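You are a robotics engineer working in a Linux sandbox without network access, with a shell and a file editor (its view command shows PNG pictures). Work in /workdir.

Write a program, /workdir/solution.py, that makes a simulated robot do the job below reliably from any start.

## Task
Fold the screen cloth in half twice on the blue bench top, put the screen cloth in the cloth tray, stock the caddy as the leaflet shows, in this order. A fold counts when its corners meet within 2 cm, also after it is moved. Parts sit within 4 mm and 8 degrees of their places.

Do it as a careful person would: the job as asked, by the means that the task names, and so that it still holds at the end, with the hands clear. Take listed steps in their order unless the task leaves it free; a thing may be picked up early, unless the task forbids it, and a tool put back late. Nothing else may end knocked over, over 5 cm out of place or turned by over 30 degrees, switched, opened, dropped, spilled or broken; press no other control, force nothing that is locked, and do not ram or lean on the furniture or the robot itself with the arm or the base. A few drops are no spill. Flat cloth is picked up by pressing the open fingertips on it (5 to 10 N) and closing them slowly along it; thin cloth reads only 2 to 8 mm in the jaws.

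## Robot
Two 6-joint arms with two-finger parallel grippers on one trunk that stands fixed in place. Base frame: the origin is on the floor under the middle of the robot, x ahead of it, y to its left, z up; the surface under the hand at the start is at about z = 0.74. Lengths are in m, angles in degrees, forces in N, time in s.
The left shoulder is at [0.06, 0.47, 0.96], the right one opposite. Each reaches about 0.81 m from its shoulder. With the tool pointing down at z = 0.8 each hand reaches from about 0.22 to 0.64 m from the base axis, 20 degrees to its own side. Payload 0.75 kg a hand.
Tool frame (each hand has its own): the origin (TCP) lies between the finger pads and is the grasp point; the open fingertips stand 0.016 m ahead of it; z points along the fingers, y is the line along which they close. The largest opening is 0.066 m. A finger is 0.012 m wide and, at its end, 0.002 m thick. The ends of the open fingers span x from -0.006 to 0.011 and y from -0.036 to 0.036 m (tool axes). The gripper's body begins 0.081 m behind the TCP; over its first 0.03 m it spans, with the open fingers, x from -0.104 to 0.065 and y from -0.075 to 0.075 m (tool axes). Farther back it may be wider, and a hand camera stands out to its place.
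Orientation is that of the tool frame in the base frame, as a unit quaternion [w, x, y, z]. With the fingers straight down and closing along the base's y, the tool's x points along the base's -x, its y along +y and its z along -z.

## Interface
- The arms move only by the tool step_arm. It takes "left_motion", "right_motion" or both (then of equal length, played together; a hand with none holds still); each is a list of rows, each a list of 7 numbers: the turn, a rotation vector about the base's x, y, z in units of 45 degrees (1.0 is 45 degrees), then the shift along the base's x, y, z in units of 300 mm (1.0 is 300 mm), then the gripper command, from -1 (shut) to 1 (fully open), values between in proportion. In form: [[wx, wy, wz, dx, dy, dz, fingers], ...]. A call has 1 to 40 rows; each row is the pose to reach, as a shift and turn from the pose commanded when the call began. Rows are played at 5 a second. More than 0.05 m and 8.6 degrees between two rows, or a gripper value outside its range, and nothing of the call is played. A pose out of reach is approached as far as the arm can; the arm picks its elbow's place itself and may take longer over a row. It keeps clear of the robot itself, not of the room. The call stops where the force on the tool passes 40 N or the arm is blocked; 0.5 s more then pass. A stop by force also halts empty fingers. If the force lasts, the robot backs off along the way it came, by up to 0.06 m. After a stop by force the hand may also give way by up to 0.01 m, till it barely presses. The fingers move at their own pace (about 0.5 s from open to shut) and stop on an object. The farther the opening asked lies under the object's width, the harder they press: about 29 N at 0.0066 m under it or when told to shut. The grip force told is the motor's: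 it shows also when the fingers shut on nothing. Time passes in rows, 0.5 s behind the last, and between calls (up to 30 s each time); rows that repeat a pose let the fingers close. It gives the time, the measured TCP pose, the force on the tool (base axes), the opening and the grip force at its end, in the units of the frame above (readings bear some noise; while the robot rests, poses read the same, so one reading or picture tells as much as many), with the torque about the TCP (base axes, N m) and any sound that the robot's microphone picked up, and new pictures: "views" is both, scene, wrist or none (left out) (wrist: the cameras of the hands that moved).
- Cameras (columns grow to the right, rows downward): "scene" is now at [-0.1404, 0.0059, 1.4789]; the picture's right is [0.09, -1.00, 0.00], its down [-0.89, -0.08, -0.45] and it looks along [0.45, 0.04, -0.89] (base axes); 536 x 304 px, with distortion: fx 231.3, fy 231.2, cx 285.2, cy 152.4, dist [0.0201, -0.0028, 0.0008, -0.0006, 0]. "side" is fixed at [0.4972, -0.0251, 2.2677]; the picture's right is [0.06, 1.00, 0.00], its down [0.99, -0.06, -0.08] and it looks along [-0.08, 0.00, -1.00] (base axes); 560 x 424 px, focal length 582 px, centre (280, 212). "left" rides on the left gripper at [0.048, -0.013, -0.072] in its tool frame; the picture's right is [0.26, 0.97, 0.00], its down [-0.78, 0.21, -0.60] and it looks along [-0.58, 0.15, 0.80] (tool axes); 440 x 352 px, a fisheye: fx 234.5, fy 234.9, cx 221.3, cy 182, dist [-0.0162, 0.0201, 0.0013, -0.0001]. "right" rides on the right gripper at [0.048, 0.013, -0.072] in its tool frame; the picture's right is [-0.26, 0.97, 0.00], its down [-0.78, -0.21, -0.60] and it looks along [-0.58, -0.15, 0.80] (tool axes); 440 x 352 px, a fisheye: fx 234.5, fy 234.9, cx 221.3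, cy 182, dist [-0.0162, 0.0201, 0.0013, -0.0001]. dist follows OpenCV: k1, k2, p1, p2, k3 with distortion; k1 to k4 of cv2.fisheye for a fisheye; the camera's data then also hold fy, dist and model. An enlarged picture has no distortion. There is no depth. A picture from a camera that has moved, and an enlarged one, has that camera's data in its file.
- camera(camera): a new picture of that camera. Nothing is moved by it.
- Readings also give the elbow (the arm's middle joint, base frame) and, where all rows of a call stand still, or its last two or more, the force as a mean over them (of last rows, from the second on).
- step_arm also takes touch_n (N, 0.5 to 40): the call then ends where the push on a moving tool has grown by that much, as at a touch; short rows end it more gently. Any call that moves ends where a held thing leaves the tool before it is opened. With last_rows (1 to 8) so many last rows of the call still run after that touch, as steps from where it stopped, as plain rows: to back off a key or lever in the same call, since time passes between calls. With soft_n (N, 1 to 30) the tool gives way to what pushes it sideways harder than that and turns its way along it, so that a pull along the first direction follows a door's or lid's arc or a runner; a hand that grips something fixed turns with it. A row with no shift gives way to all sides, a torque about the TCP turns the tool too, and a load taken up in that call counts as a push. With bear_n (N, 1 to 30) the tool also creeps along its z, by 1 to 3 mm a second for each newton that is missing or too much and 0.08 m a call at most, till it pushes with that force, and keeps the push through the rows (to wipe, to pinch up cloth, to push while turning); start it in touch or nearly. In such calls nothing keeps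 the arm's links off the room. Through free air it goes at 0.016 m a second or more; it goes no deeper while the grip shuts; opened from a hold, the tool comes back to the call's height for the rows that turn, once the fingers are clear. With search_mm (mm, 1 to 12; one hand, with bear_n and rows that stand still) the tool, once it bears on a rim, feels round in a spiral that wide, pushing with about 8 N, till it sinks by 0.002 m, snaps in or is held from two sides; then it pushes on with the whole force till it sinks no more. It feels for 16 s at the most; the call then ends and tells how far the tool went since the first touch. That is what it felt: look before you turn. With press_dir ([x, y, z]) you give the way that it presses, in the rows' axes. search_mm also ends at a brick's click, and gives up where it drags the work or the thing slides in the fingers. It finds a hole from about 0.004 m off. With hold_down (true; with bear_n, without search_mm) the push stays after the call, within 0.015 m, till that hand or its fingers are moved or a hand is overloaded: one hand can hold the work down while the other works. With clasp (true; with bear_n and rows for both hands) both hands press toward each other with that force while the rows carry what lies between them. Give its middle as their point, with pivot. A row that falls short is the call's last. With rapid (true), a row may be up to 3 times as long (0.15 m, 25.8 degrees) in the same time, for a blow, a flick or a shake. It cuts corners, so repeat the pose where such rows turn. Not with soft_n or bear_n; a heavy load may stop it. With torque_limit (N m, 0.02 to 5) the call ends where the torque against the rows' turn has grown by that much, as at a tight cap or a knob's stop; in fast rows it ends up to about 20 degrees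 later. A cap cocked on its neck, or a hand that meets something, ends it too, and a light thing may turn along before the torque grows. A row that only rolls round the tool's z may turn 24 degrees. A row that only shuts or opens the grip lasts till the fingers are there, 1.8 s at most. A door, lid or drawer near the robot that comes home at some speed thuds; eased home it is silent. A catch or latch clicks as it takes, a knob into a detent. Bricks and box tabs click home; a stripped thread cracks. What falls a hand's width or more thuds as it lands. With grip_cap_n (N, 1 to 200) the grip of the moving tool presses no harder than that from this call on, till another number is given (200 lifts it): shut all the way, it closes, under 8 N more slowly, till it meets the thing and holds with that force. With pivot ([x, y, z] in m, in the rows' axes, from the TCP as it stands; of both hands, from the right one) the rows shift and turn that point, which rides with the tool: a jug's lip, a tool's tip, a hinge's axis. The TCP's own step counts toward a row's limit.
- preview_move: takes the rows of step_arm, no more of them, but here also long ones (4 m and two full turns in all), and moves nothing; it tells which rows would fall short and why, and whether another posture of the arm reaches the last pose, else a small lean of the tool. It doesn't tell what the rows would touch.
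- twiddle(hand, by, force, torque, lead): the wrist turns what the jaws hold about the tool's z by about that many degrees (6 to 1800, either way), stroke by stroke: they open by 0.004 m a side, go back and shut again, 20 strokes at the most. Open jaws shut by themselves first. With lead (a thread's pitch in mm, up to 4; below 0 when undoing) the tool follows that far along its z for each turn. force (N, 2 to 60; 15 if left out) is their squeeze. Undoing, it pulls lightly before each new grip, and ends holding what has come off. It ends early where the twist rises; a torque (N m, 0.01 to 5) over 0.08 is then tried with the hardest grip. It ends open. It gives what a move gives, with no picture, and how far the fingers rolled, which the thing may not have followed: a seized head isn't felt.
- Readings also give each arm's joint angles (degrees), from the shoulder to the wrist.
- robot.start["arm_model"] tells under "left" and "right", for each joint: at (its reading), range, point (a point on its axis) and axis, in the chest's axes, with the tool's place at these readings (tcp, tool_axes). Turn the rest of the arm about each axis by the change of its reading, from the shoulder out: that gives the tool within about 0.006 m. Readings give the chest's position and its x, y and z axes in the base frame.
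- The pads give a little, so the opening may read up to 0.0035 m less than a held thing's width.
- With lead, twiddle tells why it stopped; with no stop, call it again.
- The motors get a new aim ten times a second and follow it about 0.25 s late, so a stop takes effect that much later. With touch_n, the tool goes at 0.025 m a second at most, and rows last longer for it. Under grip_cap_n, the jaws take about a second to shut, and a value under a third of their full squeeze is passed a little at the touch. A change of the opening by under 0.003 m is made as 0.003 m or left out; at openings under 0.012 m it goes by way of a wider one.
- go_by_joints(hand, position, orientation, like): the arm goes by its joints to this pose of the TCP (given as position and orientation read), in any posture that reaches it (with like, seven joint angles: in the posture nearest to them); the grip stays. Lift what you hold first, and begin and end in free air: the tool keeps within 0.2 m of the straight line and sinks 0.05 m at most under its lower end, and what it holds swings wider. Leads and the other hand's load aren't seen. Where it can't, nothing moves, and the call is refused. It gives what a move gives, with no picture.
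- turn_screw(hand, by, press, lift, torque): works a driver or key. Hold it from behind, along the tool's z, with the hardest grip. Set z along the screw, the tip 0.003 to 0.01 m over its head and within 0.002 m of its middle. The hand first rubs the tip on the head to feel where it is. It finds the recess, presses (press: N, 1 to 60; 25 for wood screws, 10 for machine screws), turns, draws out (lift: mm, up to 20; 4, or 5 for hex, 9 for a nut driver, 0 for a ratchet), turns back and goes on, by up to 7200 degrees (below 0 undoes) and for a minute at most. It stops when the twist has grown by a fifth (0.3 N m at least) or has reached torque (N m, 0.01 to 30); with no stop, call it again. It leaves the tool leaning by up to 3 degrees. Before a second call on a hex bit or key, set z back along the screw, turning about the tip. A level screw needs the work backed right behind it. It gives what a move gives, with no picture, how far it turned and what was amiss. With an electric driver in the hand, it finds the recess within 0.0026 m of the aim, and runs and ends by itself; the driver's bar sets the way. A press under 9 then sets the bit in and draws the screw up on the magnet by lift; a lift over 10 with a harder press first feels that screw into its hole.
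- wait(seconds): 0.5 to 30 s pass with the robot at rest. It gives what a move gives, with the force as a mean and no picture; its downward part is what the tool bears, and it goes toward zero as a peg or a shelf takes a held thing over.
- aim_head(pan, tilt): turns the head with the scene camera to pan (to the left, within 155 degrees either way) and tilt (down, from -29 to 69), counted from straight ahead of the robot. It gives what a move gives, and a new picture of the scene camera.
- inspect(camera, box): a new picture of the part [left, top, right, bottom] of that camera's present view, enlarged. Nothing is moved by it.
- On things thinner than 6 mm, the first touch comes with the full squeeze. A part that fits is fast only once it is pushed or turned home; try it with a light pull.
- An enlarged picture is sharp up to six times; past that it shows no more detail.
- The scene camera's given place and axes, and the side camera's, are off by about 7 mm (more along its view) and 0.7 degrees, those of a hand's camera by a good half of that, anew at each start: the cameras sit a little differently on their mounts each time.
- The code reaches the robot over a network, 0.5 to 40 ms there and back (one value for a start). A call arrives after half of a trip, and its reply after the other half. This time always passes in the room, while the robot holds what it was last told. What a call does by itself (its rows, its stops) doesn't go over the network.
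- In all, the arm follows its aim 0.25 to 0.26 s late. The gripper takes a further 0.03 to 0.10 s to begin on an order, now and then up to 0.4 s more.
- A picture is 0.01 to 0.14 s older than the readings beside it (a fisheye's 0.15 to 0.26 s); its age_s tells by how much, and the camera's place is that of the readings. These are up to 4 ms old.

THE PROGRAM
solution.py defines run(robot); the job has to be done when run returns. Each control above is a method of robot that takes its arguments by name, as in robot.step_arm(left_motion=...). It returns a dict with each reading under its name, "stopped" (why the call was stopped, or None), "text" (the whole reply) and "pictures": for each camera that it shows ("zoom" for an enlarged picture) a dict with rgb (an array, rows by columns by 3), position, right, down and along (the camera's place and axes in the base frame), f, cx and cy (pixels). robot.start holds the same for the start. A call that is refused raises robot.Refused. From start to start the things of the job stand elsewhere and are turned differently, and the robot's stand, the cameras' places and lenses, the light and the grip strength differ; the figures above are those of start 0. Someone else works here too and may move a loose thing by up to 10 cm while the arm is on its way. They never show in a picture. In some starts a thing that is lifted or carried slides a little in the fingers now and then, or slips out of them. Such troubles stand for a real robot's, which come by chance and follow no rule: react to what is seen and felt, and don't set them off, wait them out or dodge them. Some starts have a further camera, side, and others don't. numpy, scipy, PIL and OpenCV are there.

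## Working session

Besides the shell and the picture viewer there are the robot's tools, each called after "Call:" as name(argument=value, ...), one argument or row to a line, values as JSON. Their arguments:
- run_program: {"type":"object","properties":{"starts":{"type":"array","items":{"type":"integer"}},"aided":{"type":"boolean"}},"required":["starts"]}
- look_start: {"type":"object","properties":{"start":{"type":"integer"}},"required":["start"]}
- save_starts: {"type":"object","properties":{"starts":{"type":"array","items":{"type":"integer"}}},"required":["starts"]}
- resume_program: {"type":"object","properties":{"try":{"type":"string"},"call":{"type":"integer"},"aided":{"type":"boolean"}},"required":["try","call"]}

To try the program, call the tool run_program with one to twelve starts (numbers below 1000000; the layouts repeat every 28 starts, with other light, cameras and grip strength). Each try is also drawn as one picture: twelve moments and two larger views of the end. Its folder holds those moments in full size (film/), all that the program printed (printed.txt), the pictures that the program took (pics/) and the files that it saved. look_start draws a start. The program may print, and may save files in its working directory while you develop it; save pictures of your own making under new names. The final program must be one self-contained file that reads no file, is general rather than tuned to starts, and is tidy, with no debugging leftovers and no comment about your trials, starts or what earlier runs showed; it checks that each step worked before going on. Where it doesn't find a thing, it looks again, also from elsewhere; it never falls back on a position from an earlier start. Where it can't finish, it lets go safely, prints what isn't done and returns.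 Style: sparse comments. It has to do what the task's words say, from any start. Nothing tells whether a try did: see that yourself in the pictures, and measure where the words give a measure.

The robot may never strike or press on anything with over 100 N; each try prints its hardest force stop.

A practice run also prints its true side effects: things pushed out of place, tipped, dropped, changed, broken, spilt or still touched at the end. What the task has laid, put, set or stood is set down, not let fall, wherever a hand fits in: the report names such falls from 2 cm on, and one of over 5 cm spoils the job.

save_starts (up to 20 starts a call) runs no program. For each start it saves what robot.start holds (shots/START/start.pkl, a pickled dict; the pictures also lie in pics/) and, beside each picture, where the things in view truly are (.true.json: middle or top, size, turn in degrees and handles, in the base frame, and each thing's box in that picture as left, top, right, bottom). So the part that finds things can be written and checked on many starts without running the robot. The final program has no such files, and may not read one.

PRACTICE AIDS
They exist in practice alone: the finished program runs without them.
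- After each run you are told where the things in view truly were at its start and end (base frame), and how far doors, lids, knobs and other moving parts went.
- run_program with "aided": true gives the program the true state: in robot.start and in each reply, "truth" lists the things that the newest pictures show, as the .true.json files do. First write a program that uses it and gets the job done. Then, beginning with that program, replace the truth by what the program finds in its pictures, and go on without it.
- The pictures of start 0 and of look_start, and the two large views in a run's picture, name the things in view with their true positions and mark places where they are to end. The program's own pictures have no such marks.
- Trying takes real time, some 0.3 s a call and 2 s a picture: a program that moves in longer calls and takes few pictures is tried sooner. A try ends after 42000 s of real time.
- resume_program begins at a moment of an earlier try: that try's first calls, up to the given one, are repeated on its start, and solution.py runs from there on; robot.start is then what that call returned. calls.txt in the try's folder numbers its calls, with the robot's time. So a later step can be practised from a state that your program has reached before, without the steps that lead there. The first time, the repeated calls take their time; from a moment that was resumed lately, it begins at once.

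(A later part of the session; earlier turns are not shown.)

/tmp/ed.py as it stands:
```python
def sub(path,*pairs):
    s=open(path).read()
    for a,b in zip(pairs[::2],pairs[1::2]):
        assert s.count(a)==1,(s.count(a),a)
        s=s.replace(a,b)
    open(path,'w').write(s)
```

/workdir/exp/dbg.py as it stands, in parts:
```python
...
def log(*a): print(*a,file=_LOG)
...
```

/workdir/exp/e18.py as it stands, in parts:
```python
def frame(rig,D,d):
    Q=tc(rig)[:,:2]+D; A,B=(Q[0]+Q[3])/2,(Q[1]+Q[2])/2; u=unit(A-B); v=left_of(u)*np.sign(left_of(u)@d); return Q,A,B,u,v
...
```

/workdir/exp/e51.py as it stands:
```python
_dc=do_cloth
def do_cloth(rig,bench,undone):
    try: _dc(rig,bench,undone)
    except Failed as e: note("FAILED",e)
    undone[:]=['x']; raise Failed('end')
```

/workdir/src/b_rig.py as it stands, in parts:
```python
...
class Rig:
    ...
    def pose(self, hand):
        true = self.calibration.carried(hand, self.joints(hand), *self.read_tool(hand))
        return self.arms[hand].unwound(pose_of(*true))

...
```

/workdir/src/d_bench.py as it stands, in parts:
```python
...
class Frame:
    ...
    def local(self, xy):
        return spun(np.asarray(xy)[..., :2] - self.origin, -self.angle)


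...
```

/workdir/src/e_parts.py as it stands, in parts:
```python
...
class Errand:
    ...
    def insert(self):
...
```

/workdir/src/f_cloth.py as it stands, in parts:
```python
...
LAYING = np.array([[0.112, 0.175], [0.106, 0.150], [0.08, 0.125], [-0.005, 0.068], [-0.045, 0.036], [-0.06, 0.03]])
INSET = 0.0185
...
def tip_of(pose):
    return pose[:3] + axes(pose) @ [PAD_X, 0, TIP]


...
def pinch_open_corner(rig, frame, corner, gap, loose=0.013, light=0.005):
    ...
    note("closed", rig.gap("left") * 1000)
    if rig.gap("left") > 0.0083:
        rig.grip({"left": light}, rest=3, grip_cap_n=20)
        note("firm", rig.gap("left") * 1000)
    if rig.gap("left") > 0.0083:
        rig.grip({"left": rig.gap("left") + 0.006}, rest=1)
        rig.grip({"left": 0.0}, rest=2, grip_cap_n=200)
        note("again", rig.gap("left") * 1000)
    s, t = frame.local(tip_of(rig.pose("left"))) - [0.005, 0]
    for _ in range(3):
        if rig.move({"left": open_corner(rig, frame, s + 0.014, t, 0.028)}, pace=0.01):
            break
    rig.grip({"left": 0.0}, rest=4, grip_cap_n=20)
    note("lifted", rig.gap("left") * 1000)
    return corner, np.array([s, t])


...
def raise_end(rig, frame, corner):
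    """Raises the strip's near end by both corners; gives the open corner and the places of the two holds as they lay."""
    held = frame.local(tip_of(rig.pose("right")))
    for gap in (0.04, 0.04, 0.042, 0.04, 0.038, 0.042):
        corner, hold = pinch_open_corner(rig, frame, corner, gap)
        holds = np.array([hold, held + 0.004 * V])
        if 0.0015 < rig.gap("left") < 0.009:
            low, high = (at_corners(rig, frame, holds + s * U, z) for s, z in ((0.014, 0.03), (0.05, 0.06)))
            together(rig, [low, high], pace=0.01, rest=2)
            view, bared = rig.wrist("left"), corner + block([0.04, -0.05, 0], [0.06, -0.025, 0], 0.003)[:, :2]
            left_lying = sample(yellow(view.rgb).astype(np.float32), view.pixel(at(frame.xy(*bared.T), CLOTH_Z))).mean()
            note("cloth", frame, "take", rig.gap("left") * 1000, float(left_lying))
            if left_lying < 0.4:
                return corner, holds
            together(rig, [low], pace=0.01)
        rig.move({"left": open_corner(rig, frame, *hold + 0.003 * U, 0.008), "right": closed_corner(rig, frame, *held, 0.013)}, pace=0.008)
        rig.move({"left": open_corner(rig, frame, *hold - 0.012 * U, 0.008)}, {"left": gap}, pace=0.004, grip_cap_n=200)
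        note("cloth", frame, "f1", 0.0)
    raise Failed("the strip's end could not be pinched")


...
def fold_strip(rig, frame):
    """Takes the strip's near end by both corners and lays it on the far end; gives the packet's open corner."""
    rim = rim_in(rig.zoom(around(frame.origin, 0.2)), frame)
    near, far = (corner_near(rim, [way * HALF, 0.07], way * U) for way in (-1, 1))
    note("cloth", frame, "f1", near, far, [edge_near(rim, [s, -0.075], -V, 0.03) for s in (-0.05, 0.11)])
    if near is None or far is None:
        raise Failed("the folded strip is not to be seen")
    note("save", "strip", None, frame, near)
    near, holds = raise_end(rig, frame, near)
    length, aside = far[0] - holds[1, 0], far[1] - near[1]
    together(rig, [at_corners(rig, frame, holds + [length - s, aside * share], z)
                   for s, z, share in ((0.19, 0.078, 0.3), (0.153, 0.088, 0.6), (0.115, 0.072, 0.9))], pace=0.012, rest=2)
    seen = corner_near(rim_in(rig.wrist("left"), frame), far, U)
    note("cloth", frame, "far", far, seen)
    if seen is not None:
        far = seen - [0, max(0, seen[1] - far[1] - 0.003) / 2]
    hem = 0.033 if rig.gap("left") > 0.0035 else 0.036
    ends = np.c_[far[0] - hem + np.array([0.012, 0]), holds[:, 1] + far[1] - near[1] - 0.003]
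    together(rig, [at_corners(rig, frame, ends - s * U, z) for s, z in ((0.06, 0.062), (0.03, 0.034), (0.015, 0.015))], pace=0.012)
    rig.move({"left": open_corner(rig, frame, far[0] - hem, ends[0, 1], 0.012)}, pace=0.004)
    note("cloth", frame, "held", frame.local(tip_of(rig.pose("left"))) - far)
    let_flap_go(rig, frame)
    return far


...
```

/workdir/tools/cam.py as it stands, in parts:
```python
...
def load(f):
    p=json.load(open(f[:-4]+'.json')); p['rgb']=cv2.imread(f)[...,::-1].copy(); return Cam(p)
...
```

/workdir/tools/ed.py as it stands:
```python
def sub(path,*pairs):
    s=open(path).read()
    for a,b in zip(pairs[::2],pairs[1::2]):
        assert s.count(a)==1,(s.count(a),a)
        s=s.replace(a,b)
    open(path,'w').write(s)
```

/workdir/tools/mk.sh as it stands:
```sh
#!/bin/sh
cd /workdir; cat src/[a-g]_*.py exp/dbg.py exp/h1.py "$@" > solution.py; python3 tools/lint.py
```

```bash
cd /workdir && sed -n 200,284p src/b_rig.py; for r in 278 279 291; do for d in runs/${r}_*; do echo ${d##*/} $(grep -E "^C f1" $d/log.txt | head -1| sed 's/C f1 #[0-9]* //;s/\[ *nan.*//') $(grep -E "^N near" $d/log.txt | tail -1 | sed 's/N near #[0-9]* //') $(grep -E "^N land" $d/log.txt | head -1 | sed 's/N land #[0-9]* //; s/].*/]/') $(grep -E "^C far" $d/log.txt | sed 's/.*c3,c2//') $(grep -E "^C held" $d/log.txt | sed 's/.*)//'); done; done
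```

```text
        view.q, view.read_tool, view.gap = self.joints(hand), self.read_tool(hand), self.gap(hand)
        return self.calibration.place(view)

    def send(self, steps, **options):
        """Plays rows of turn (radians), shift and opening, keeping track of the aims; False if they were cut short."""
        motions = {hand + "_motion": np.c_[rows[:, :3] / (np.pi / 4), rows[:, 3:6] / 0.3,
                                           np.clip(2 * rows[:, 6] / FULL_GAP - 1, -1, 1)].tolist() for hand, rows in steps.items()}
        reply = self.take(self.robot.step_arm(**motions, **options))
        short = "approached as far as" in reply["text"]
        for hand, arm in self.arms.items():
            if hand in steps:
                last = steps[hand][-1]
                arm.aim, arm.order = (arm.aim[0] + last[3:6], turn(last[:3]) @ arm.aim[1]), last[6]
            if reply["stopped"] or short and hand in steps:
                arm.guess_aim(self.joints(hand), 0 if reply["stopped"] else 1)
        return not (reply["stopped"] or short)

    def move(self, paths, gaps=None, pace=0.03, rest=1, **options):
        """Leads each hand through its poses, all in step; False if the way was cut short."""
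        paths = {h: np.array([self.pose(h)] + [self.arms[h].unwound(p) for p in np.reshape(path, (-1, 6))])
                 for h, path in paths.items()}
        spans = np.max([[norm(np.diff(p[:, :3], axis=0)), norm(np.diff(p[:, 3:], axis=0)) * 0.005] for p in paths.values()], axis=0)
        counts = (np.maximum(spans[0] / pace, spans[1] / 0.0275)).astype(int) + 1
        marks = np.concatenate([k + np.linspace(0, 1, n + 1)[1:] for k, n in enumerate(counts)])
        ease = [0.45, 0.13] if spans[:, -1].max() / counts[-1] > 0.009 else []
        marks = np.r_[marks[:-1], marks[-1] - np.array(ease + [0] * (rest + 1)) / counts[-1]]
        for hand, gap in (gaps or {}).items():
            self.arms[hand].order = gap
        for part in np.array_split(marks, (len(marks) + 39) // 40):
            steps, expected = {}, {}
            for hand, path in paths.items():
                poses = np.array([np.interp(part, np.arange(len(path)), column) for column in path.T]).T
                steps[hand], expected[hand] = self.rows(hand, poses)
            if not self.send(steps, **options):
                return False
        for hand, q in expected.items():
            self.arms[hand].learn_aim(self.joints(hand), q)
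        return True

    def rows(self, hand, poses):
        """Rows that bring the hand to these poses, and the joint angles that they should end in."""
        arm, q, rows = self.arms[hand], self.joints(hand), []
        offset, shift = self.calibration.joint_error(hand)
        sag, friction = arm.band(q)
        lead, expected, step = arm.aimed(q) - q - sag, q, np.zeros(6)
        for pose in poses:
            q_next = np.clip(arm.inverse(pose[:3] - shift, axes(pose), q + offset, Arm.REACH + 0.003) - offset, *arm.range.T)
            sag, friction = arm.band(q_next)
            lead, q = np.clip(lead + 30 * (q_next - q), -friction, friction), q_next
            expected = np.clip(expected, q + lead - friction, q + lead + friction)
            p, R = arm.forward(q + sag + lead)
            change = np.r_[turn_of(R @ arm.aim[1].T @ turn(step[:3]).T), p - arm.aim[0] - step[3:]]
            change /= max(1.0, norm(change[:3]) / np.radians(8.4), norm(change[3:]) / 0.049)
            step = np.r_[turn_of(turn(change[:3]) @ turn(step[:3])), step[3:] + change[3:]]
            rows.append([*step, arm.order])
        return np.array(rows), expected

    def push(self, steps, **options):
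        """Plain rows of turn (degrees), shift and opening, which keep whatever the hand bears on."""
        return self.send({hand: np.reshape(rows, (-1, 7)) * np.r_[[np.pi / 180] * 3, [1] * 4] for hand, rows in steps.items()}, **options)

    def press(self, goals, force):
        """Lowers hands that are on their way down till they bear on what lies under them; True if all do.

        The push comes from the shoulder alone, so that the fingers do not creep.
        """
        free = {hand: np.clip(self.reading[hand + "_force"][2], 2, 7) for hand in goals}
        for _ in range(12):
            steps = {}
            for hand, goal in goals.items():
                pose, load = self.pose(hand), self.reading[hand + "_force"][2] - free[hand]
                if load < force - 1.5:
                    fall, lever = np.clip(pose[2] - goal[2], 0, 0.006) * (load < 2), pose[:3] - self.arms[hand].shoulder
                    swing = np.cross(UP, lever) / (lever[:2] @ lever[:2]) * min((force - load) / STIFFNESS * 0.8, 0.006 - fall)
                    level = np.clip(np.degrees(turn_of(axes(goal) @ axes(pose).T)) * [0.5, 0.5, 0], -0.5, 0.5)
                    steps[hand] = [*level + np.degrees(swing), *np.cross(swing, lever) - fall * UP, self.arms[hand].order]
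            if not steps or not self.push(steps):
                return not steps
        return False

    def grip(self, gaps, rows=1, rest=0, **options):
        steps = {hand: np.r_[np.linspace(self.arms[hand].order, gap, rows + 1)[1:], [gap] * rest] for hand, gap in gaps.items()}
        return self.send({hand: np.c_[np.zeros((len(step), 6)), step] for hand, step in steps.items()}, **options)


278_start430 (5 7 1) (4 9 0) c3,c2 (146 64) (-152 61) [-151.7 72.6] [151.5 73.2] [-151. 71.9] [-5. 3.5] (145 65) (35 60) [151.5 73.2] [150.1 74.3] [-33.4 -24.3]
278_start463 (5 7 1) (5 5 2) c3,c2 (146 63) (-153 62) [-151.1 68.2] [152. 71.7] [-151.3 67. ] [-4.9 3.5] (140 68) (37 68) [152. 71.7] [143.9 77.8] [-33. -22.4]
278_start474 (4 4 2) (4 9 2) c3,c2 (150 60) (-149 61) [-148.2 70. ] [156.4 65. ] [-148.5 68.5] [-5.1 4.5] (149 60) (47 57) [156.4 65. ] [154.5 64. ] [-31.9 -22.8]
278_start477 (5 6 1) (4 6 2) c3,c2 (146 61) (-152 63) [-151.5 69.7] [151.4 68.5] [-151.9 68.2] [-4.2 5. ] (143 63) (32 60) [151.4 68.5] [146.8 69.6] [-31.7 -22.3]
278_start480 (4 8 1) (2 4 2) c3,c2 (147 62) (-151 64) [-150.3 69.6] [151.5 71.6] [-151.2 68.8] [-5.6 3.8] (145 64) (34 67) [151.5 71.6] [145.8 73.1] [-32.6 -24.7]
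278_start484 (3 10 0) (3 8 1) c3,c2 (145 62) (-154 62) [-153. 72.3] [150.6 72.4] [-153.8 70.9] [-4.3 3.1] (144 62) (39 62) [150.6 72.4] [148. 72.6] [-30.5 -24.5]
278_start498 (5 6 1) (3 4 2) c3,c2 (147 59) (-150 65) [-150.4 68.8] [151.9 66.1] [-150. 67.3] [-6.2 4. ] (146 60) (38 62) [151.9 66.1] [148.1 65.8] [-36.1 -23.5]
278_start504 (5 4 2) (3 6 2) c3,c2 (147 60) (-150 63) [-149.1 69.1] [152.9 65.6] [-149. 68.] [-4.1 2.9] (147 60) (39 61) [152.9 65.6] [153.2 64.5] [-32. -23.7]
278_start506 (5 8 1) (4 6 2) c3,c2 (152 56) (-146 63) [-146.2 70.3] [157.4 65.9] [-146.2 68.8] [-6.1 5. ] (151 57) (52 56) [157.4 65.9] [155.2 67. ] [-35.8 -23.7]
278_start511 (3 7 1) (2 4 2) c3,c2 (151 54) (-147 63) [-146.5 67.1] [155.8 62.2] [-146. 66.6] [-4.5 4.1] (149 55) (45 57) [155.8 62.2] [152.8 63.9] [-32.3 -20.4]
278_start513 (8 4 2) (7 9 2) c3,c2 (146 62) (-152 61) [-150.4 71.7] [155.2 69. ] [-150.9 70.3] [-4.4 3.3] (146 62) (40 61) [155.2 69. ] [152.2 69.6] [-36.3 -24.5]
278_start519 (4 6 2) (4 4 2) c3,c2 (149 62) (-150 67) [-149.4 72.7] [154.5 69.8] [-149.1 71.9] [-4.8 4.3] (148 63) (43 65) [154.5 69.8] [153.7 68.8] [-32.4 -19.4]
279_start521 (4 5 1) (3 2 2) c3,c2 (148 64) (-150 65) [-147.9 69.6] [153.1 70. ] [-149. 68.1] [-4.3 3.7] (145 66) (42 62) [153.1 70. ] [145.4 74.1] [-32.7 -21.4]
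279_start522 (4 4 2) (3 2 1) c3,c2 (146 61) (-152 65) [-151. 68.4] [152.1 65.8] [-151.5 66.9] [-4.5 4.4] (144 62) (36 63) [152.1 65.8] [148.7 66.2] [-33.1 -20. ]
279_start523 (4 6 1) (2 2 2) c3,c2 (150 55) (-147 67) [-146.5 69.2] [156.6 62.8] [-146.8 67.7] [-4.3 4.4] (137 64) (46 57) [156.6 62.8] [143.8 70.4] [-35.4 -19.4]
279_start524 (6 3 2) (5 4 2) c3,c2 (149 62) (-149 66) [-147.7 72.3] [156.7 67.5] [-148.9 71.8] [-4.8 3.3] (149 62) (44 59) [156.7 67.5] [155. 68.3] [-32.6 -19.3]
279_start525 (3 8 1) (2 4 2) c3,c2 (147 58) (-152 63) [-150.5 68.3] [150.2 68.2] [-149.6 70.2] [-4.3 4.2] (147 59) (39 63) [150.2 68.2] [146. 72.4] [-32.4 -17.4]
279_start526 (4 8 1) (3 3 2) c3,c2 (152 53) (-146 69) [-145.6 72.3] [156.5 63.3] [-146.3 70.8] [-4.6 3.9] (148 57) (46 63) [156.5 63.3] [146.9 70.9] [-32.3 -20.9]
279_start527 (4 7 1) (4 8 2) c3,c2 (145 65) (-154 62) [-151.8 72.9] [151.3 74. ] [-152.9 71.4] [-4.8 3.1] (143 68) (36 62) [151.3 74. ] [148.3 75.7] [-33. -21.3]
279_start528 (4 3 2) (2 3 2) c3,c2 (146 63) (-152 64) [-151.1 68.4] [151.4 67.7] [-151.6 66.9] [-5.3 3.4] (142 66) (37 65) [151.4 67.7] [144.5 69.9] [-33.3 -21.3]
279_start530 (4 5 2) (2 3 2) c3,c2 (148 59) (-149 67) [-148.1 69.6] [154.1 65.2] [-147.9 68.1] [-5.3 3.8] (145 61) (38 64) [154.1 65.2] [146.4 76.3] [-32.7 -22.3]
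279_start531 (5 5 2) (4 3 2) c3,c2 (146 67) (-151 65) [-149.9 70.5] [152.6 73.4] [-149.7 70.1] [-4.4 4.3] (145 68) (39 67) [152.6 73.4] [150.1 74. ] [-31.7 -21.4]
279_start532 (7 6 2) (4 10 1) c3,c2 (141 64) (-156 57) [-154.9 68.8] [149.4 71.6] [-152.9 66.7] [-5.6 4. ] (140 64) (37 60) [149.4 71.6] [147.2 71. ] [-35.5 -22.7]
279_start533 (5 3 2) (2 4 1) c3,c2 (151 58) (-146 67) [-146.7 70.9] [157.2 62.3] [-147. 69.4] [-5.2 5.4] (147 61) (44 57) [157.2 62.3] [149.7 65.2] [-33.2 -18.6]
291_start480 (4 6 1) (3 3 2) c3,c2 (147 64) (-151 64) [-150.3 68.5] [152.7 70.9] [-151.3 67.6] [-6.1 1.9] (147 64) (40 70) [152.7 70.9] [151.3 69.6] [-31.3 -22.5]
291_start506 (7 4 2) (5 5 0) c3,c2 (152 54) (-145 65) [-145.3 70.2] [159.5 60.1] [-143.9 67.2] [-4.8 4.3] (152 54) (51 49) [159.5 60.1] [153.8 62.7] [-35.9 -19.2]
291_start511 (4 7 1) (2 6 2) c3,c2 (149 58) (-148 62) [-147.8 68.2] [154.5 66.3] [-147.5 68. ] [-5.4 4.8] (148 59) (44 60) [154.5 66.3] [151.4 66.1] [-32.8 -20.2]
291_start513 (6 3 2) (5 6 2) c3,c2 (151 61) (-148 65) [-146. 71.6] [158.4 67. ] [-146.5 72.2] [-4.3 2.6] (151 61) (50 58) [158.4 67. ] [157.2 66.5] [-35.6 -22.8]
291_start519 (5 5 1) (4 2 2) c3,c2 (148 63) (-150 68) [-148.9 71.6] [154.6 69.4] [-149.1 71.1] [-5.1 4.3] (148 63) (43 66) [154.6 69.4] [154. 68.8] [-31.4 -21.8]
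291_start523 (4 6 1) (2 6 2) c3,c2 (147 58) (-151 61) [-149.7 67.4] [152.8 65.1] [-150. 65.9] [-4.7 4. ] (146 59) (37 61) [152.8 65.1] [151.7 65. ] [-32.8 -18.1]
291_start524 (5 5 2) (4 5 2) c3,c2 (149 61) (-149 66) [-147.6 72.9] [155.8 68.7] [-148.8 71.4] [-4.9 2.5] (149 61) (46 58) [155.8 68.7] [154.6 67.5] [-33.3 -25.4]
291_start525 (2 5 1) (1 3 2) c3,c2 (149 57) (-149 64) [-148.4 67.3] [152.1 63.7] [-147.4 68.3] [-5.6 4.2] (149 57) (42 58) [152.1 63.7] [152.9 64.7] [-33.1 -20.7]
291_start528 (4 9 0) (3 8 2) c3,c2 (145 61) (-153 61) [-152. 70.4] [150.4 70.4] [-152. 68.9] [-6.3 4.7] (145 61) (39 61) [150.4 70.4] [150.3 69.7] [-32.5 -21.5]
291_start530 (4 5 2) (3 3 2) c3,c2 (146 58) (-151 65) [-150.3 67.3] [152.5 64.4] [-150. 65.8] [-5. 3.8] (146 58) (41 60) [152.5 64.4] [153.1 62.7] [-32.1 -21.7]
291_start537 (6 4 2) (5 5 0) c3,c2 (153 51) (-145 64) [-143.7 69. ] [160.5 56.5] [-143.8 67.5] [-4.5 2. ] (153 51) (59 48) [160.5 56.5] [160.3 55. ] [-35.9 -26.9]
291_start539 (4 11 0) (3 5 2) c3,c2 (152 51) (-146 65) [-146. 69.8] [156.5 63.6] [-145.4 68.8] [-5.4 3.5] (152 51) (50 60) [156.5 63.6] [156.5 63. ] [-32.8 -20.7]
```

```bash
cd /workdir && cat tools/ost.py; sed -n 66,84p runs/291_start524/calls.txt | cut -c1-200
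```

```text
"""offline: load(run,start,tag) -> namespace g, rig, bench, more"""
import glob,os,types,sys
def load(run,start,tag='strip',extra=''):
    os.makedirs('/tmp/o_start%d'%start,exist_ok=True); os.chdir('/tmp/o_start%d'%start)
    src=''.join(open(f).read() for f in sorted(glob.glob('/workdir/src/[a-g]_*.py'))+['/workdir/exp/dbg.py','/workdir/exp/h1.py'])+extra
    g={'__name__':'x'}; exec(compile(src,'sol','exec'),g); g['FROM']=run
    r=g['restore'](types.SimpleNamespace(start={},Refused=Exception),tag); os.chdir('/workdir')
    return (types.SimpleNamespace(**g),g)+tuple(r)
66 113.9 s step_arm
67 114.8 s step_arm
68 114.8 s camera
69 118.4 s step_arm
70 118.4 s inspect
71 119.5 s step_arm
72 121.7 s step_arm
73 123.0 s step_arm
74 124.5 s step_arm
75 127.5 s step_arm
76 127.5 s camera
77 127.5 s inspect
78 131.2 s step_arm
79 131.3 s camera
80 131.3 s inspect
81 134.0 s step_arm
82 135.2 s step_arm
83 135.2 s inspect
84 136.5 s step_arm
```

```bash
cd /workdir && cat > tools/hv.py <<'E'
import sys,glob,re,pickle,numpy as np
sys.path.insert(0,'/workdir/tools'); from ost import load
for r in sys.argv[1:]:
  for d in sorted(glob.glob(f'/workdir/runs/{r}_*')):
    s=int(d.split('start')[-1]); G,g,rig,b,frame,near=load(r,s)
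    t=open(d+'/log.txt').read(); t=t[:t.index('C held')+200]
    near=np.array([float(x) for x in re.findall(r'N near #\d+ \[(.*)\]',t)[-1].split()])
    nl=int(re.findall(r'N land #(\d+)',t)[-1]); nt=int(re.findall(r'C take #(\d+)',t)[-1]); nf=int(re.findall(r'C far #(\d+)',t)[-1])
    far=[np.array([float(x) for x in m.split()]) for m in re.findall(r'\[([^\]]*)\]',re.findall(r'C far.*',t)[-1])]
    def tip(n):
        v=pickle.load(open(d+'/k_%03dl.pkl'%n,'rb'))['view']; p,R=v['tool']; return frame.local(p+R@[G.PAD_X,0,G.TIP])*1000
    held=float(re.findall(r'C held.*\[(.*)\]',t)[-1].split()[1])
    c2=[[float(x) for x in re.findall(r'\(([^)]*)\)',l)[-1].split()] for l in re.findall(r'C (?:f1|take|far).*',t)]
    a=far[0][1]-near[1]
    print(r,s,'land %.1f take %.1f far %.1f held %.1f'%(tip(nl)[1]-near[1],tip(nt)[1]-near[1],tip(nf)[1]-near[1]-0.9*a,held),'| c2-tip land %.1f take %.1f far %.1f'%(c2[-4][1]-tip(nl)[1],c2[-2][1]-tip(nt)[1],c2[-1][1]-tip(nf)[1]),'aside %.0f'%a,'frame',(frame.origin*1000).round(),round(frame.angle))
E
python3 tools/hv.py 278 279 291
```

```text
278 430 land -18.3 take -17.5 far -18.2 held -24.3 | c2-tip land 7.4 take 5.6 far 5.1 aside 1 frame [411.  86.] -2
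278 463 land -18.4 take -17.1 far -17.2 held -22.4 | c2-tip land 13.4 take 13.1 far 13.9 aside 5 frame [407.  87.] -3
278 474 land -17.3 take -18.2 far -17.6 held -22.8 | c2-tip land 9.8 take 9.7 far 9.2 aside -4 frame [452. 102.] 6
278 477 land -16.7 take -17.5 far -17.0 held -22.3 | c2-tip land 11.5 take 8.3 far 8.6 aside 0 frame [411. 115.] 0
278 480 land -18.2 take -18.0 far -18.7 held -24.7 | c2-tip land 13.4 take 12.2 far 14.4 aside 3 frame [411.  83.] -2
278 484 land -18.8 take -19.2 far -18.7 held -24.5 | c2-tip land 9.9 take 8.3 far 8.4 aside 2 frame [407. 101.] -3
278 498 land -18.0 take -17.3 far -17.1 held -23.5 | c2-tip land 15.7 take 13.0 far 12.9 aside -1 frame [411.  67.] 0
278 504 land -19.0 take -18.6 far -18.3 held -23.7 | c2-tip land 14.0 take 13.6 far 13.5 aside -2 frame [407.  86.] -3
278 506 land -18.4 take -18.5 far -18.7 held -23.7 | c2-tip land 8.6 take 8.7 far 8.5 aside -3 frame [411.  67.] 0
278 511 land -17.7 take -15.5 far -16.2 held -20.4 | c2-tip land 14.1 take 9.9 far 10.6 aside -4 frame [415.  64.] 2
278 513 land -18.6 take -18.1 far -18.6 held -24.5 | c2-tip land 9.3 take 10.8 far 10.4 aside -1 frame [411.  93.] -2
278 519 land -17.4 take -16.8 far -15.9 held -19.4 | c2-tip land 12.5 take 10.9 far 10.9 aside -2 frame [407.  82.] -3
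279 521 land -18.2 take -20.0 far -20.2 held -21.4 | c2-tip land 15.1 take 12.9 far 12.4 aside 2 frame [407.  84.] -5
279 522 land -17.4 take -17.9 far -16.5 held -20.0 | c2-tip land 15.5 take 13.0 far 13.6 aside -1 frame [407.  88.] -3
279 523 land -17.3 take -18.2 far -17.8 held -19.4 | c2-tip land 16.6 take 13.5 far 11.6 aside -5 frame [411. 106.] -3
279 524 land -18.7 take -18.9 far -19.2 held -19.3 | c2-tip land 12.9 take 10.1 far 10.3 aside -4 frame [411.  90.] -2
279 525 land -17.6 take -16.4 far -17.4 held -17.4 | c2-tip land 10.4 take 12.2 far 12.0 aside -2 frame [407. 133.] -2
279 526 land -17.4 take -19.3 far -20.1 held -20.9 | c2-tip land 14.6 take 18.5 far 19.1 aside -8 frame [411.  64.] 0
279 527 land -18.7 take -18.8 far -18.9 held -21.3 | c2-tip land 9.3 take 6.4 far 7.1 aside 3 frame [407. 115.] -4
279 528 land -18.6 take -18.6 far -19.8 held -21.3 | c2-tip land 15.7 take 17.7 far 17.2 aside 1 frame [407.  86.] -5
279 530 land -17.9 take -20.6 far -20.1 held -22.3 | c2-tip land 16.8 take 19.5 far 18.6 aside -3 frame [449. 103.] 4
279 531 land -17.7 take -19.3 far -19.8 held -21.4 | c2-tip land 12.6 take 14.2 far 13.7 aside 3 frame [407.  92.] -3
279 532 land -18.8 take -20.6 far -19.9 held -22.7 | c2-tip land 9.1 take 8.9 far 8.8 aside 5 frame [407.  85.] -3
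279 533 land -16.5 take -16.2 far -16.2 held -18.6 | c2-tip land 14.1 take 10.8 far 10.2 aside -7 frame [419. 110.] 3
291 480 land -18.5 take -17.9 far -16.8 held -22.5 | c2-tip land 16.9 take 15.3 far 16.3 aside 3 frame [411.  84.] -2
291 506 land -18.0 take -16.2 far -16.7 held -19.2 | c2-tip land 12.8 take 5.0 far 4.9 aside -7 frame [411.  68.] 0
291 511 land -17.2 take -15.9 far -16.7 held -20.2 | c2-tip land 11.2 take 8.9 far 10.2 aside -2 frame [411.  63.] 0
291 513 land -19.4 take -18.6 far -19.3 held -22.8 | c2-tip land 12.2 take 9.4 far 9.8 aside -5 frame [411.  93.] -2
291 519 land -17.4 take -19.2 far -18.2 held -21.8 | c2-tip land 14.3 take 15.1 far 14.7 aside -2 frame [407.  85.] -3
291 523 land -17.9 take -15.6 far -15.3 held -18.1 | c2-tip land 13.0 take 11.7 far 11.2 aside -1 frame [411. 116.] 0
291 524 land -19.5 take -20.5 far -19.7 held -25.4 | c2-tip land 14.1 take 9.1 far 8.7 aside -3 frame [411.  98.] 0
291 525 land -17.9 take -17.4 far -18.5 held -20.7 | c2-tip land 13.6 take 12.1 far 12.3 aside -5 frame [407. 142.] -2
291 528 land -17.5 take -17.3 far -17.5 held -21.5 | c2-tip land 9.6 take 8.4 far 8.2 aside 2 frame [407.  90.] -3
291 530 land -18.0 take -18.3 far -18.1 held -21.7 | c2-tip land 17.2 take 14.5 far 13.5 aside -1 frame [449. 107.] 5
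291 537 land -19.9 take -21.9 far -21.5 held -26.9 | c2-tip land 16.4 take 12.4 far 11.9 aside -11 frame [445.  78.] 2
291 539 land -18.5 take -15.2 far -15.9 held -20.7 | c2-tip land 14.7 take 12.4 far 11.8 aside -5 frame [411.  66.] 0
```

```bash
cd /workdir && sed -e "s/for r,dv in (.*):/for r,dv in (('278',1),('279',-2),('291',0)):/" -e "s/for name,sel in (.*):/for name,sel in (('old',('278','279')),('new',('291',))):/" tools/opt.py > tools/opt2.py && python3 tools/opt2.py; for d in runs/291_*; do echo ${d##*start}; grep -E "^C (seen|down|hold|land|drawn)" $d/log.txt | cut -c1-150; done
```

```text
old 24
B [[2.5, 7.5, 1.0], [12.0, 3.0, 10.0], [2.5, -1.0, 15.0]] T [[2.0, 5.0, 2.0], [7.0, 0.5, 11.0], [-5.0, 2.0, 15.0]]
-4	11.9/13.4	11.0/12.3	10.1/11.3	 9.2/10.5	 8.4/ 9.8	 7.6/ 9.5	 6.9/ 9.4
-2	11.6/10.7	10.6/ 9.6	 9.7/ 8.7	 8.8/ 8.0	 8.0/ 7.6	 7.3/ 7.5	 6.9/ 7.6
0	11.7/ 8.8	10.7/ 7.8	 9.8/ 7.0	 8.9/ 6.5	 8.1/ 6.2	 7.7/ 6.1	 7.4/ 6.3
2	12.6/ 8.0	11.6/ 7.0	10.8/ 6.3	10.2/ 5.9	 9.8/ 5.8	 9.5/ 5.9	 9.4/ 6.1
4	15.1/ 8.4	14.2/ 7.5	13.4/ 6.9	12.9/ 6.6	12.6/ 6.6	12.4/ 6.7	12.3/ 7.0
new 12
B [[3.5, 6.0, 1.5], [10.5, 2.5, 10.0], [3.5, -0.5, 15.0]] T [[3.0, 4.5, 1.5], [4.0, 1.5, 10.0], [-6.0, 3.5, 15.0]]
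-4	 3.8/ 7.0	 3.2/ 6.7	 2.7/ 6.5	 2.1/ 6.2	 1.7/ 6.0	 1.4/ 5.9	 1.3/ 5.9
-2	 3.6/ 5.1	 3.1/ 4.9	 2.7/ 4.8	 2.3/ 4.8	 2.0/ 4.6	 1.7/ 4.5	 1.6/ 4.5
0	 3.7/ 3.6	 3.2/ 3.6	 2.8/ 3.5	 2.5/ 3.5	 2.3/ 3.6	 2.2/ 3.6	 2.1/ 3.7
2	 4.2/ 2.7	 3.7/ 2.7	 3.3/ 2.7	 3.0/ 2.7	 2.9/ 2.8	 2.9/ 3.0	 3.1/ 3.2
4	 5.4/ 2.3	 5.0/ 2.3	 4.6/ 2.3	 4.4/ 2.3	 4.3/ 2.4	 4.5/ 2.6	 4.9/ 2.8
480
C seen #157 (3 6 2) (11 4 10) (4 2 15) max 16 top 21 c3 (147 64 0) [156.3  70.3] [-6.  -6.5] 5.0 2.9
C land #171 (3 6 2) (11 4 10) (5 2 15) max 16 top 20 c3 (65 67 0) 
C hold #173 (4 6 1) (11 4 11) (3 2 15) max 16 top 21 c3 (65 67 0) [-46.6   3.4] 14.6
C down #176 (3 5 1) (5 4 10) (-8 5 16) max 19 top 36 c3 (76 63 4) 10.3
C seen #198 (3 5 2) (4 4 10) (-8 6 15) max 18 top 22 c3 (76 62 4) [80.5 70. ] [-11.5  -2.3] 3.0 9.8
506
C seen #130 (-1 9 1) (-2 3 6) (-10 6 6) max 13 top 21 c3 (152 54 1) [150.5  64.7] [-8.  -3.5] 0.0 8.1
C land #144 (-1 9 1) (-2 3 6) (-10 6 6) max 13 top 21 c3 (75 63 1) 
C hold #146 (-0 7 1) (-2 -0 8) (-10 4 7) max 13 top 26 c3 (80 61 0) [-44.3   3.8] 11.5
C down #149 (2 5 1) (1 -1 8) (-14 7 7) max 17 top 45 c3 (80 66 4) 3.0
C seen #170 (2 5 1) (2 -1 8) (-13 6 6) max 17 top 26 c3 (80 66 4) [81.3 73. ] [-12.8  -0.5] 0.0 13.5
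C drawn #191 (2 4 2) (-5 -2 3) (-3 -1 17) max 17 top 32 c3 (80 66 4) [80.5 72.3] [-3.8 -5. ]
C seen #201 (3 4 2) (-5 -1 3) (9 -3 6) max 14 top 29 c3 (80 66 4) [86.5 72.8] [ 2.3 -7.3] 0.0 3.2
511
C seen #112 (1 7 1) (10 2 12) (3 -3 15) max 17 top 21 c3 (149 59 0) [157.4  67.3] [ -6.7 -12. ] 6.0 7.4
C land #127 (1 7 1) (10 2 12) (3 -3 16) max 18 top 21 c3 (66 66 0) 
C hold #129 (2 7 1) (11 2 12) (4 -3 16) max 18 top 20 c3 (66 67 0) [-44.5   5.4] 13.0
C down #132 (2 5 1) (4 2 12) (-11 3 17) max 21 top 37 c3 (76 65 4) 9.7
C seen #154 (2 5 1) (4 2 12) (-11 3 16) max 20 top 24 c3 (76 65 4) [81.3 73.3] [-14.8  -3. ] 3.6 12.4
513
C seen #115 (5 4 2) (9 0 2) (9 -3 12) max 15 top 25 c3 (151 61 0) [158.7  67.7] [-0.5 -8.8] 1.5 3.8
C land #129 (5 4 2) (9 0 2) (9 -3 12) max 15 top 21 c3 (66 68 0) 
C hold #131 (5 5 2) (9 0 2) (9 -2 13) max 16 top 21 c3 (68 70 0) [-41.7   5.1] 13.3
C down #134 (2 3 1) (4 -1 3) (-0 -1 15) max 15 top 54 c3 (72 63 4) 3.7
C seen #155 (2 3 2) (4 -1 3) (0 0 13) max 13 top 27 c3 (69 63 4) [71.8 69.5] [-2.8 -5.5] 0.9 2.2
519
C seen #110 (4 5 1) (11 2 12) (5 0 16) max 17 top 19 c3 (148 63 0) [157.2  69.5] [-4.7 -7.8] 3.3 3.7
C land #124 (4 5 1) (11 2 12) (6 0 16) max 17 top 20 c3 (65 67 0) 
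C hold #126 (3 6 1) (10 2 13) (6 0 16) max 17 top 23 c3 (67 70 0) [-42.6   6.7] 11.5
C down #129 (2 3 2) (3 -2 14) (0 -3 17) max 17 top 45 c3 (69 66 4) 4.4
C seen #149 (2 3 2) (3 -2 12) (0 -2 15) max 15 top 21 c3 (68 66 4) [70.8 71. ] [-3.3 -8.3] 2.0 3.8
523
C seen #118 (3 7 1) (8 5 13) (3 -1 15) max 16 top 23 c3 (146 59 0) [154.7  66.7] [-5.7 -9. ] 3.0 5.4
C land #132 (3 7 1) (8 5 13) (3 -1 15) max 16 top 23 c3 (65 66 0) 
C hold #134 (3 7 1) (8 5 13) (2 -0 16) max 17 top 23 c3 (65 66 0) [-46.4   5.7] 12.3
C down #137 (3 5 1) (3 4 12) (-7 4 16) max 18 top 36 c3 (76 66 4) 10.3
C seen #158 (3 5 1) (3 4 12) (-7 4 15) max 17 top 22 c3 (73 66 4) [74.  72.5] [-10.3  -3.5] 1.8 9.1
524
C seen #114 (4 6 1) (25 -2 4) (-17 7 17) max 45 top 40 c3 (149 61 0) [172.3  68.5] [-25.5 -10. ] 14.0 16.5
C drawn #135 (4 5 1) (16 12 6) (-23 13 28) max 45 top 30 c3 (147 61 0) [162.8  73. ] [-21.5  -5.8]
C seen #145 (4 6 2) (11 18 5) (-5 24 22) max 33 top 35 c3 (147 61 0) [168.3  81.3] [-12.5  -4. ] 14.0 2.9
C land #158 (4 6 2) (11 18 5) (-5 24 22) max 33 top 35 c3 (53 54 0) 
C hold #160 (4 5 2) (10 19 5) (-10 22 22) max 33 top 36 c3 (58 57 0) [-36.8   5.5] 9.0
C down #163 (3 4 1) (33 15 1) (30 18 4) max 36 top 36 c3 (52 58 4) 3.9
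C seen #184 (3 4 1) (32 14 1) (30 17 2) max 35 top 21 c3 (51 59 4) [84.8 78. ] [-1.  0.] 8.4 7.0
525
C seen #153 (2 5 2) (6 2 10) (-1 -0 16) max 16 top 17 c3 (149 57 0) [155.6  66.2] [-7.2 -7. ] 2.8 5.7
C land #168 (2 5 2) (6 2 10) (-1 -0 16) max 16 top 17 c3 (67 65 0) 
C hold #170 (3 5 2) (7 3 10) (-3 3 16) max 17 top 20 c3 (67 65 0) [-48.9   6.6] 12.4
C down #173 (3 3 2) (4 2 11) (-12 5 16) max 21 top 34 c3 (76 69 4) 10.5
C seen #194 (3 3 2) (4 2 10) (-11 5 16) max 20 top 22 c3 (73 69 4) [78.5 73.5] [-16.3  -1.8] 1.7 15.4
C drawn #216 (4 1 2) (4 1 10) (-9 1 6) max 14 top 25 c3 (56 70 4) [63.8 75. ] [ 1.3 -2. ]
C seen #225 (4 2 2) (4 2 10) (-8 2 7) max 13 top 24 c3 (55 69 4) [61.5 75. ] [-12.   -4.3] 1.7 10.9
528
C seen #111 (4 9 1) (10 4 11) (5 -4 14) max 18 top 30 c3 (144 61 0) [153.6  73. ] [ -4.  -15.8] 3.3 10.9
C land #125 (4 9 1) (10 4 11) (5 -4 14) max 18 top 30 c3 (64 62 0) 
C hold #127 (4 8 1) (10 3 11) (2 -2 15) max 17 top 28 c3 (65 62 0) [-48.3   5.2] 13.7
C down #130 (3 6 1) (5 0 13) (0 -1 16) max 17 top 51 c3 (62 60 4) 3.4
C seen #151 (3 6 1) (5 0 12) (-5 2 15) max 17 top 27 c3 (62 60 4) [66.  68.8] [-10.3  -8. ] 2.0 9.4
530
C seen #120 (4 4 2) (14 1 11) (9 -1 15) max 18 top 20 c3 (146 59 0) [160.3  66.2] [-5.5 -9. ] 7.3 4.0
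C land #135 (4 4 2) (14 1 11) (8 -1 15) max 18 top 26 c3 (60 67 0) 
C hold #137 (4 5 2) (14 2 11) (7 0 15) max 18 top 31 c3 (60 67 0) [-45.9   5. ] 12.2
C down #140 (3 3 2) (3 1 12) (-5 1 17) max 18 top 34 c3 (62 71 4) 5.2
C seen #161 (3 3 2) (4 1 11) (-4 2 15) max 16 top 28 c3 (62 72 4) [66.8 75.8] [-8. -4.] 4.4 5.1
537
C seen #137 (6 4 2) (18 -13 3) (11 -15 5) max 22 top 21 c3 (152 51 0) [167.3  59.3] [ -7.5 -15.5] 7.0 10.8
C land #151 (6 4 2) (18 -13 3) (11 -15 5) max 22 top 21 c3 (59 66 0) 
C hold #153 (6 4 2) (17 -12 3) (12 -10 5) max 20 top 26 c3 (59 68 0) [-50.3   5.4] 9.0
C down #156 (3 2 2) (11 -17 7) (6 -15 8) max 21 top 42 c3 (65 49 4) 4.0
C seen #178 (3 2 2) (11 -17 6) (4 -15 7) max 21 top 29 c3 (65 49 4) [76.5 57. ] [ -4.5 -17.5] 4.2 12.6
539
C seen #113 (3 11 1) (11 9 9) (3 6 14) max 17 top 23 c3 (152 51 0) [161.8  65. ] [-6.5 -9.3] 5.3 5.1
C land #127 (3 11 1) (11 9 9) (3 6 14) max 17 top 23 c3 (64 60 0) 
C hold #129 (4 11 1) (12 10 9) (2 7 15) max 18 top 21 c3 (66 60 0) [-47.4   4.2] 12.4
C down #132 (2 9 1) (6 9 9) (-10 10 15) max 21 top 36 c3 (71 63 4) 9.8
C seen #154 (2 9 1) (4 8 8) (-11 10 14) max 20 top 26 c3 (71 63 4) [75.8 74. ] [-14.8  -1.5] 3.2 13.0
```

```bash
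cd /workdir && cat > /tmp/rv.py <<'E'
import sys,glob,re,pickle,numpy as np
sys.path.insert(0,'/workdir/tools'); from ost import load
for r in sys.argv[1:]:
  for d in sorted(glob.glob(f'/workdir/runs/{r}_*')):
    s=int(d.split('start')[-1]); G,g,rig,b,frame,near=load(r,s)
    t=open(d+'/log.txt').read()
    nt=int(re.findall(r'C take #(\d+)',t)[-1]); v=pickle.load(open(d+'/k_%03dl.pkl'%nt,'rb'))['view']; p,R=v['tool']; L=frame.local(p+R@[G.PAD_X,0,G.TIP])*1000
    h=frame.local(G.tip_of(rig.pose('right')))*1000
    print(r,s,h.round(1),(L[1]-near[1]*1000).round(1),re.findall(r'C f2 #\d+ \([^)]*\) (.*) c3',t)[0],re.findall(r'N lifted #\d+ (.*)',t)[-1])
E
python3 /tmp/rv.py 278 279 291
```

```text
278 430 [-122.4  -62.5] -18.1 (3 0 20) (-3 -8 19) max 25 top 29 5.4
278 463 [-125.   -61.2] -18.2 (10 7 15) (1 3 18) max 19 top 22 3.6
278 474 [-126.8  -60.8] -19.7 (2 -2 22) (-6 -8 23) max 26 top 24 4.6
278 477 [-123.5  -62.2] -19.0 (3 1 19) (-10 -8 21) max 28 top 28 4.3
278 480 [-122.6  -58.3] -18.7 (-2 3 21) (-9 -2 24) max 28 top 25 4.7
278 484 [-125.3  -61.7] -20.6 (2 1 21) (-2 -6 22) max 28 top 33 4.2
278 498 [-126.1  -61.2] -18.9 (8 -0 3) (-6 -3 21) max 23 top 22 3.0
278 504 [-122.1  -61.4] -19.6 (8 -4 17) (1 -10 22) max 25 top 25 5.1
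278 506 [-125.1  -60.5] -20.0 (13 2 14) (-13 -5 22) max 31 top 31 2.5
278 511 [-125.5  -60.3] -16.0 (2 1 20) (-3 -3 21) max 23 top 22 4.3
278 513 [-122.8  -58.8] -19.5 (15 2 0) (11 -5 10) max 16 top 19 2.5
278 519 [-125.6  -61.6] -17.5 (10 2 14) (-2 -3 20) max 21 top 29 7.1
279 521 [-122.7  -58.9] -21.5 (2 4 18) (-11 2 20) max 23 top 22 4.2
279 522 [-121.5  -60. ] -19.5 (6 0 17) (4 -4 18) max 19 top 20 4.6
279 523 [-122.4  -60.2] -19.7 (13 -6 12) (-7 -4 21) max 25 top 23 3.1
279 524 [-122.2  -59.7] -19.4 (13 6 10) (-0 2 20) max 20 top 22 5.6
279 525 [-125.9  -60.7] -14.5 (-1 10 18) (-12 5 21) max 25 top 23 4.6
279 526 [-124.3  -57.7] -20.9 (15 1 14) (10 -1 12) max 24 top 31 4.1
279 527 [-121.7  -58.8] -20.3 (-7 9 22) (-25 5 11) max 32 top 33 3.8
279 528 [-125.1  -58.9] -20.1 (0 0 19) (-5 -2 21) max 22 top 22 5.0
279 530 [-121.2  -59.4] -22.1 (5 6 15) (-5 2 21) max 27 top 28 4.1
279 531 [-124.5  -58.4] -19.7 (7 0 15) (-4 1 20) max 20 top 21 7.7
279 532 [-122.7  -56.7] -22.7 (13 4 3) (-2 -0 16) max 20 top 21 3.0
279 533 [-123.5  -60.3] -17.7 (2 2 17) (-7 -1 19) max 20 top 21 4.2
291 480 [-123.6  -58.6] -18.9 (5 3 18) (-1 -0 21) max 21 top 22 5.0
291 506 [-125.2  -61.3] -19.1 (-2 2 6) (-9 4 10) max 14 top 21 2.3
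291 511 [-125.5  -62.2] -16.1 (2 1 21) (-6 -5 23) max 26 top 24 4.3
291 513 [-124.1  -60.2] -18.1 (8 -1 2) (5 -3 17) max 18 top 26 2.8
291 519 [-124.1  -58.7] -19.7 (3 0 22) (-2 -2 23) max 24 top 24 4.6
291 523 [-123.9  -58.7] -17.2 (2 3 20) (-1 -3 21) max 23 top 26 4.8
291 524 [-124.1  -58.4] -22.0 (17 -1 9) (-14 -9 32) max 39 top 42 3.4
291 525 [-126.5  -61.8] -16.4 (4 2 15) (-8 -1 21) max 23 top 22 7.6
291 528 [-125.1  -58.6] -18.8 (3 3 18) (-1 -4 19) max 23 top 31 4.9
291 530 [-125.4  -61. ] -19.8 (5 -0 21) (-6 -2 23) max 25 top 24 4.1
291 537 [-123.   -58.2] -23.4 (17 -14 6) (1 -10 21) max 24 top 22 2.7
291 539 [-123.5  -58.9] -16.2 (5 8 20) (-2 4 21) max 22 top 23 5.6
```

```bash
cd /workdir && python3 - <<'E'
import sys; sys.path.insert(0,'tools')
from ed import sub
sub('src/f_cloth.py',
'''    s, t = frame.local(tip_of(rig.pose("left"))) - [0.005, 0]
    for _ in range(3):''',
'''    s, t = frame.local(tip_of(rig.pose("left")))[0] - 0.005, corner[1] - INSET
    for _ in range(3):''',
'''    held = frame.local(tip_of(rig.pose("right")))
''',
'''    held = np.array([frame.local(tip_of(rig.pose("right")))[0], LAYING[-1, 0]])
''',
'''held + 0.004 * V])''','''held + 0.003 * V])''',
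'''hem = 0.033 if rig.gap''','''hem = 0.0315 if rig.gap''',
'''far[1] - near[1] - 0.003]''','''far[1] - near[1] - 0.002]''')
E
tools/mk.sh exp/e51.py
```

```text
(no output)
```

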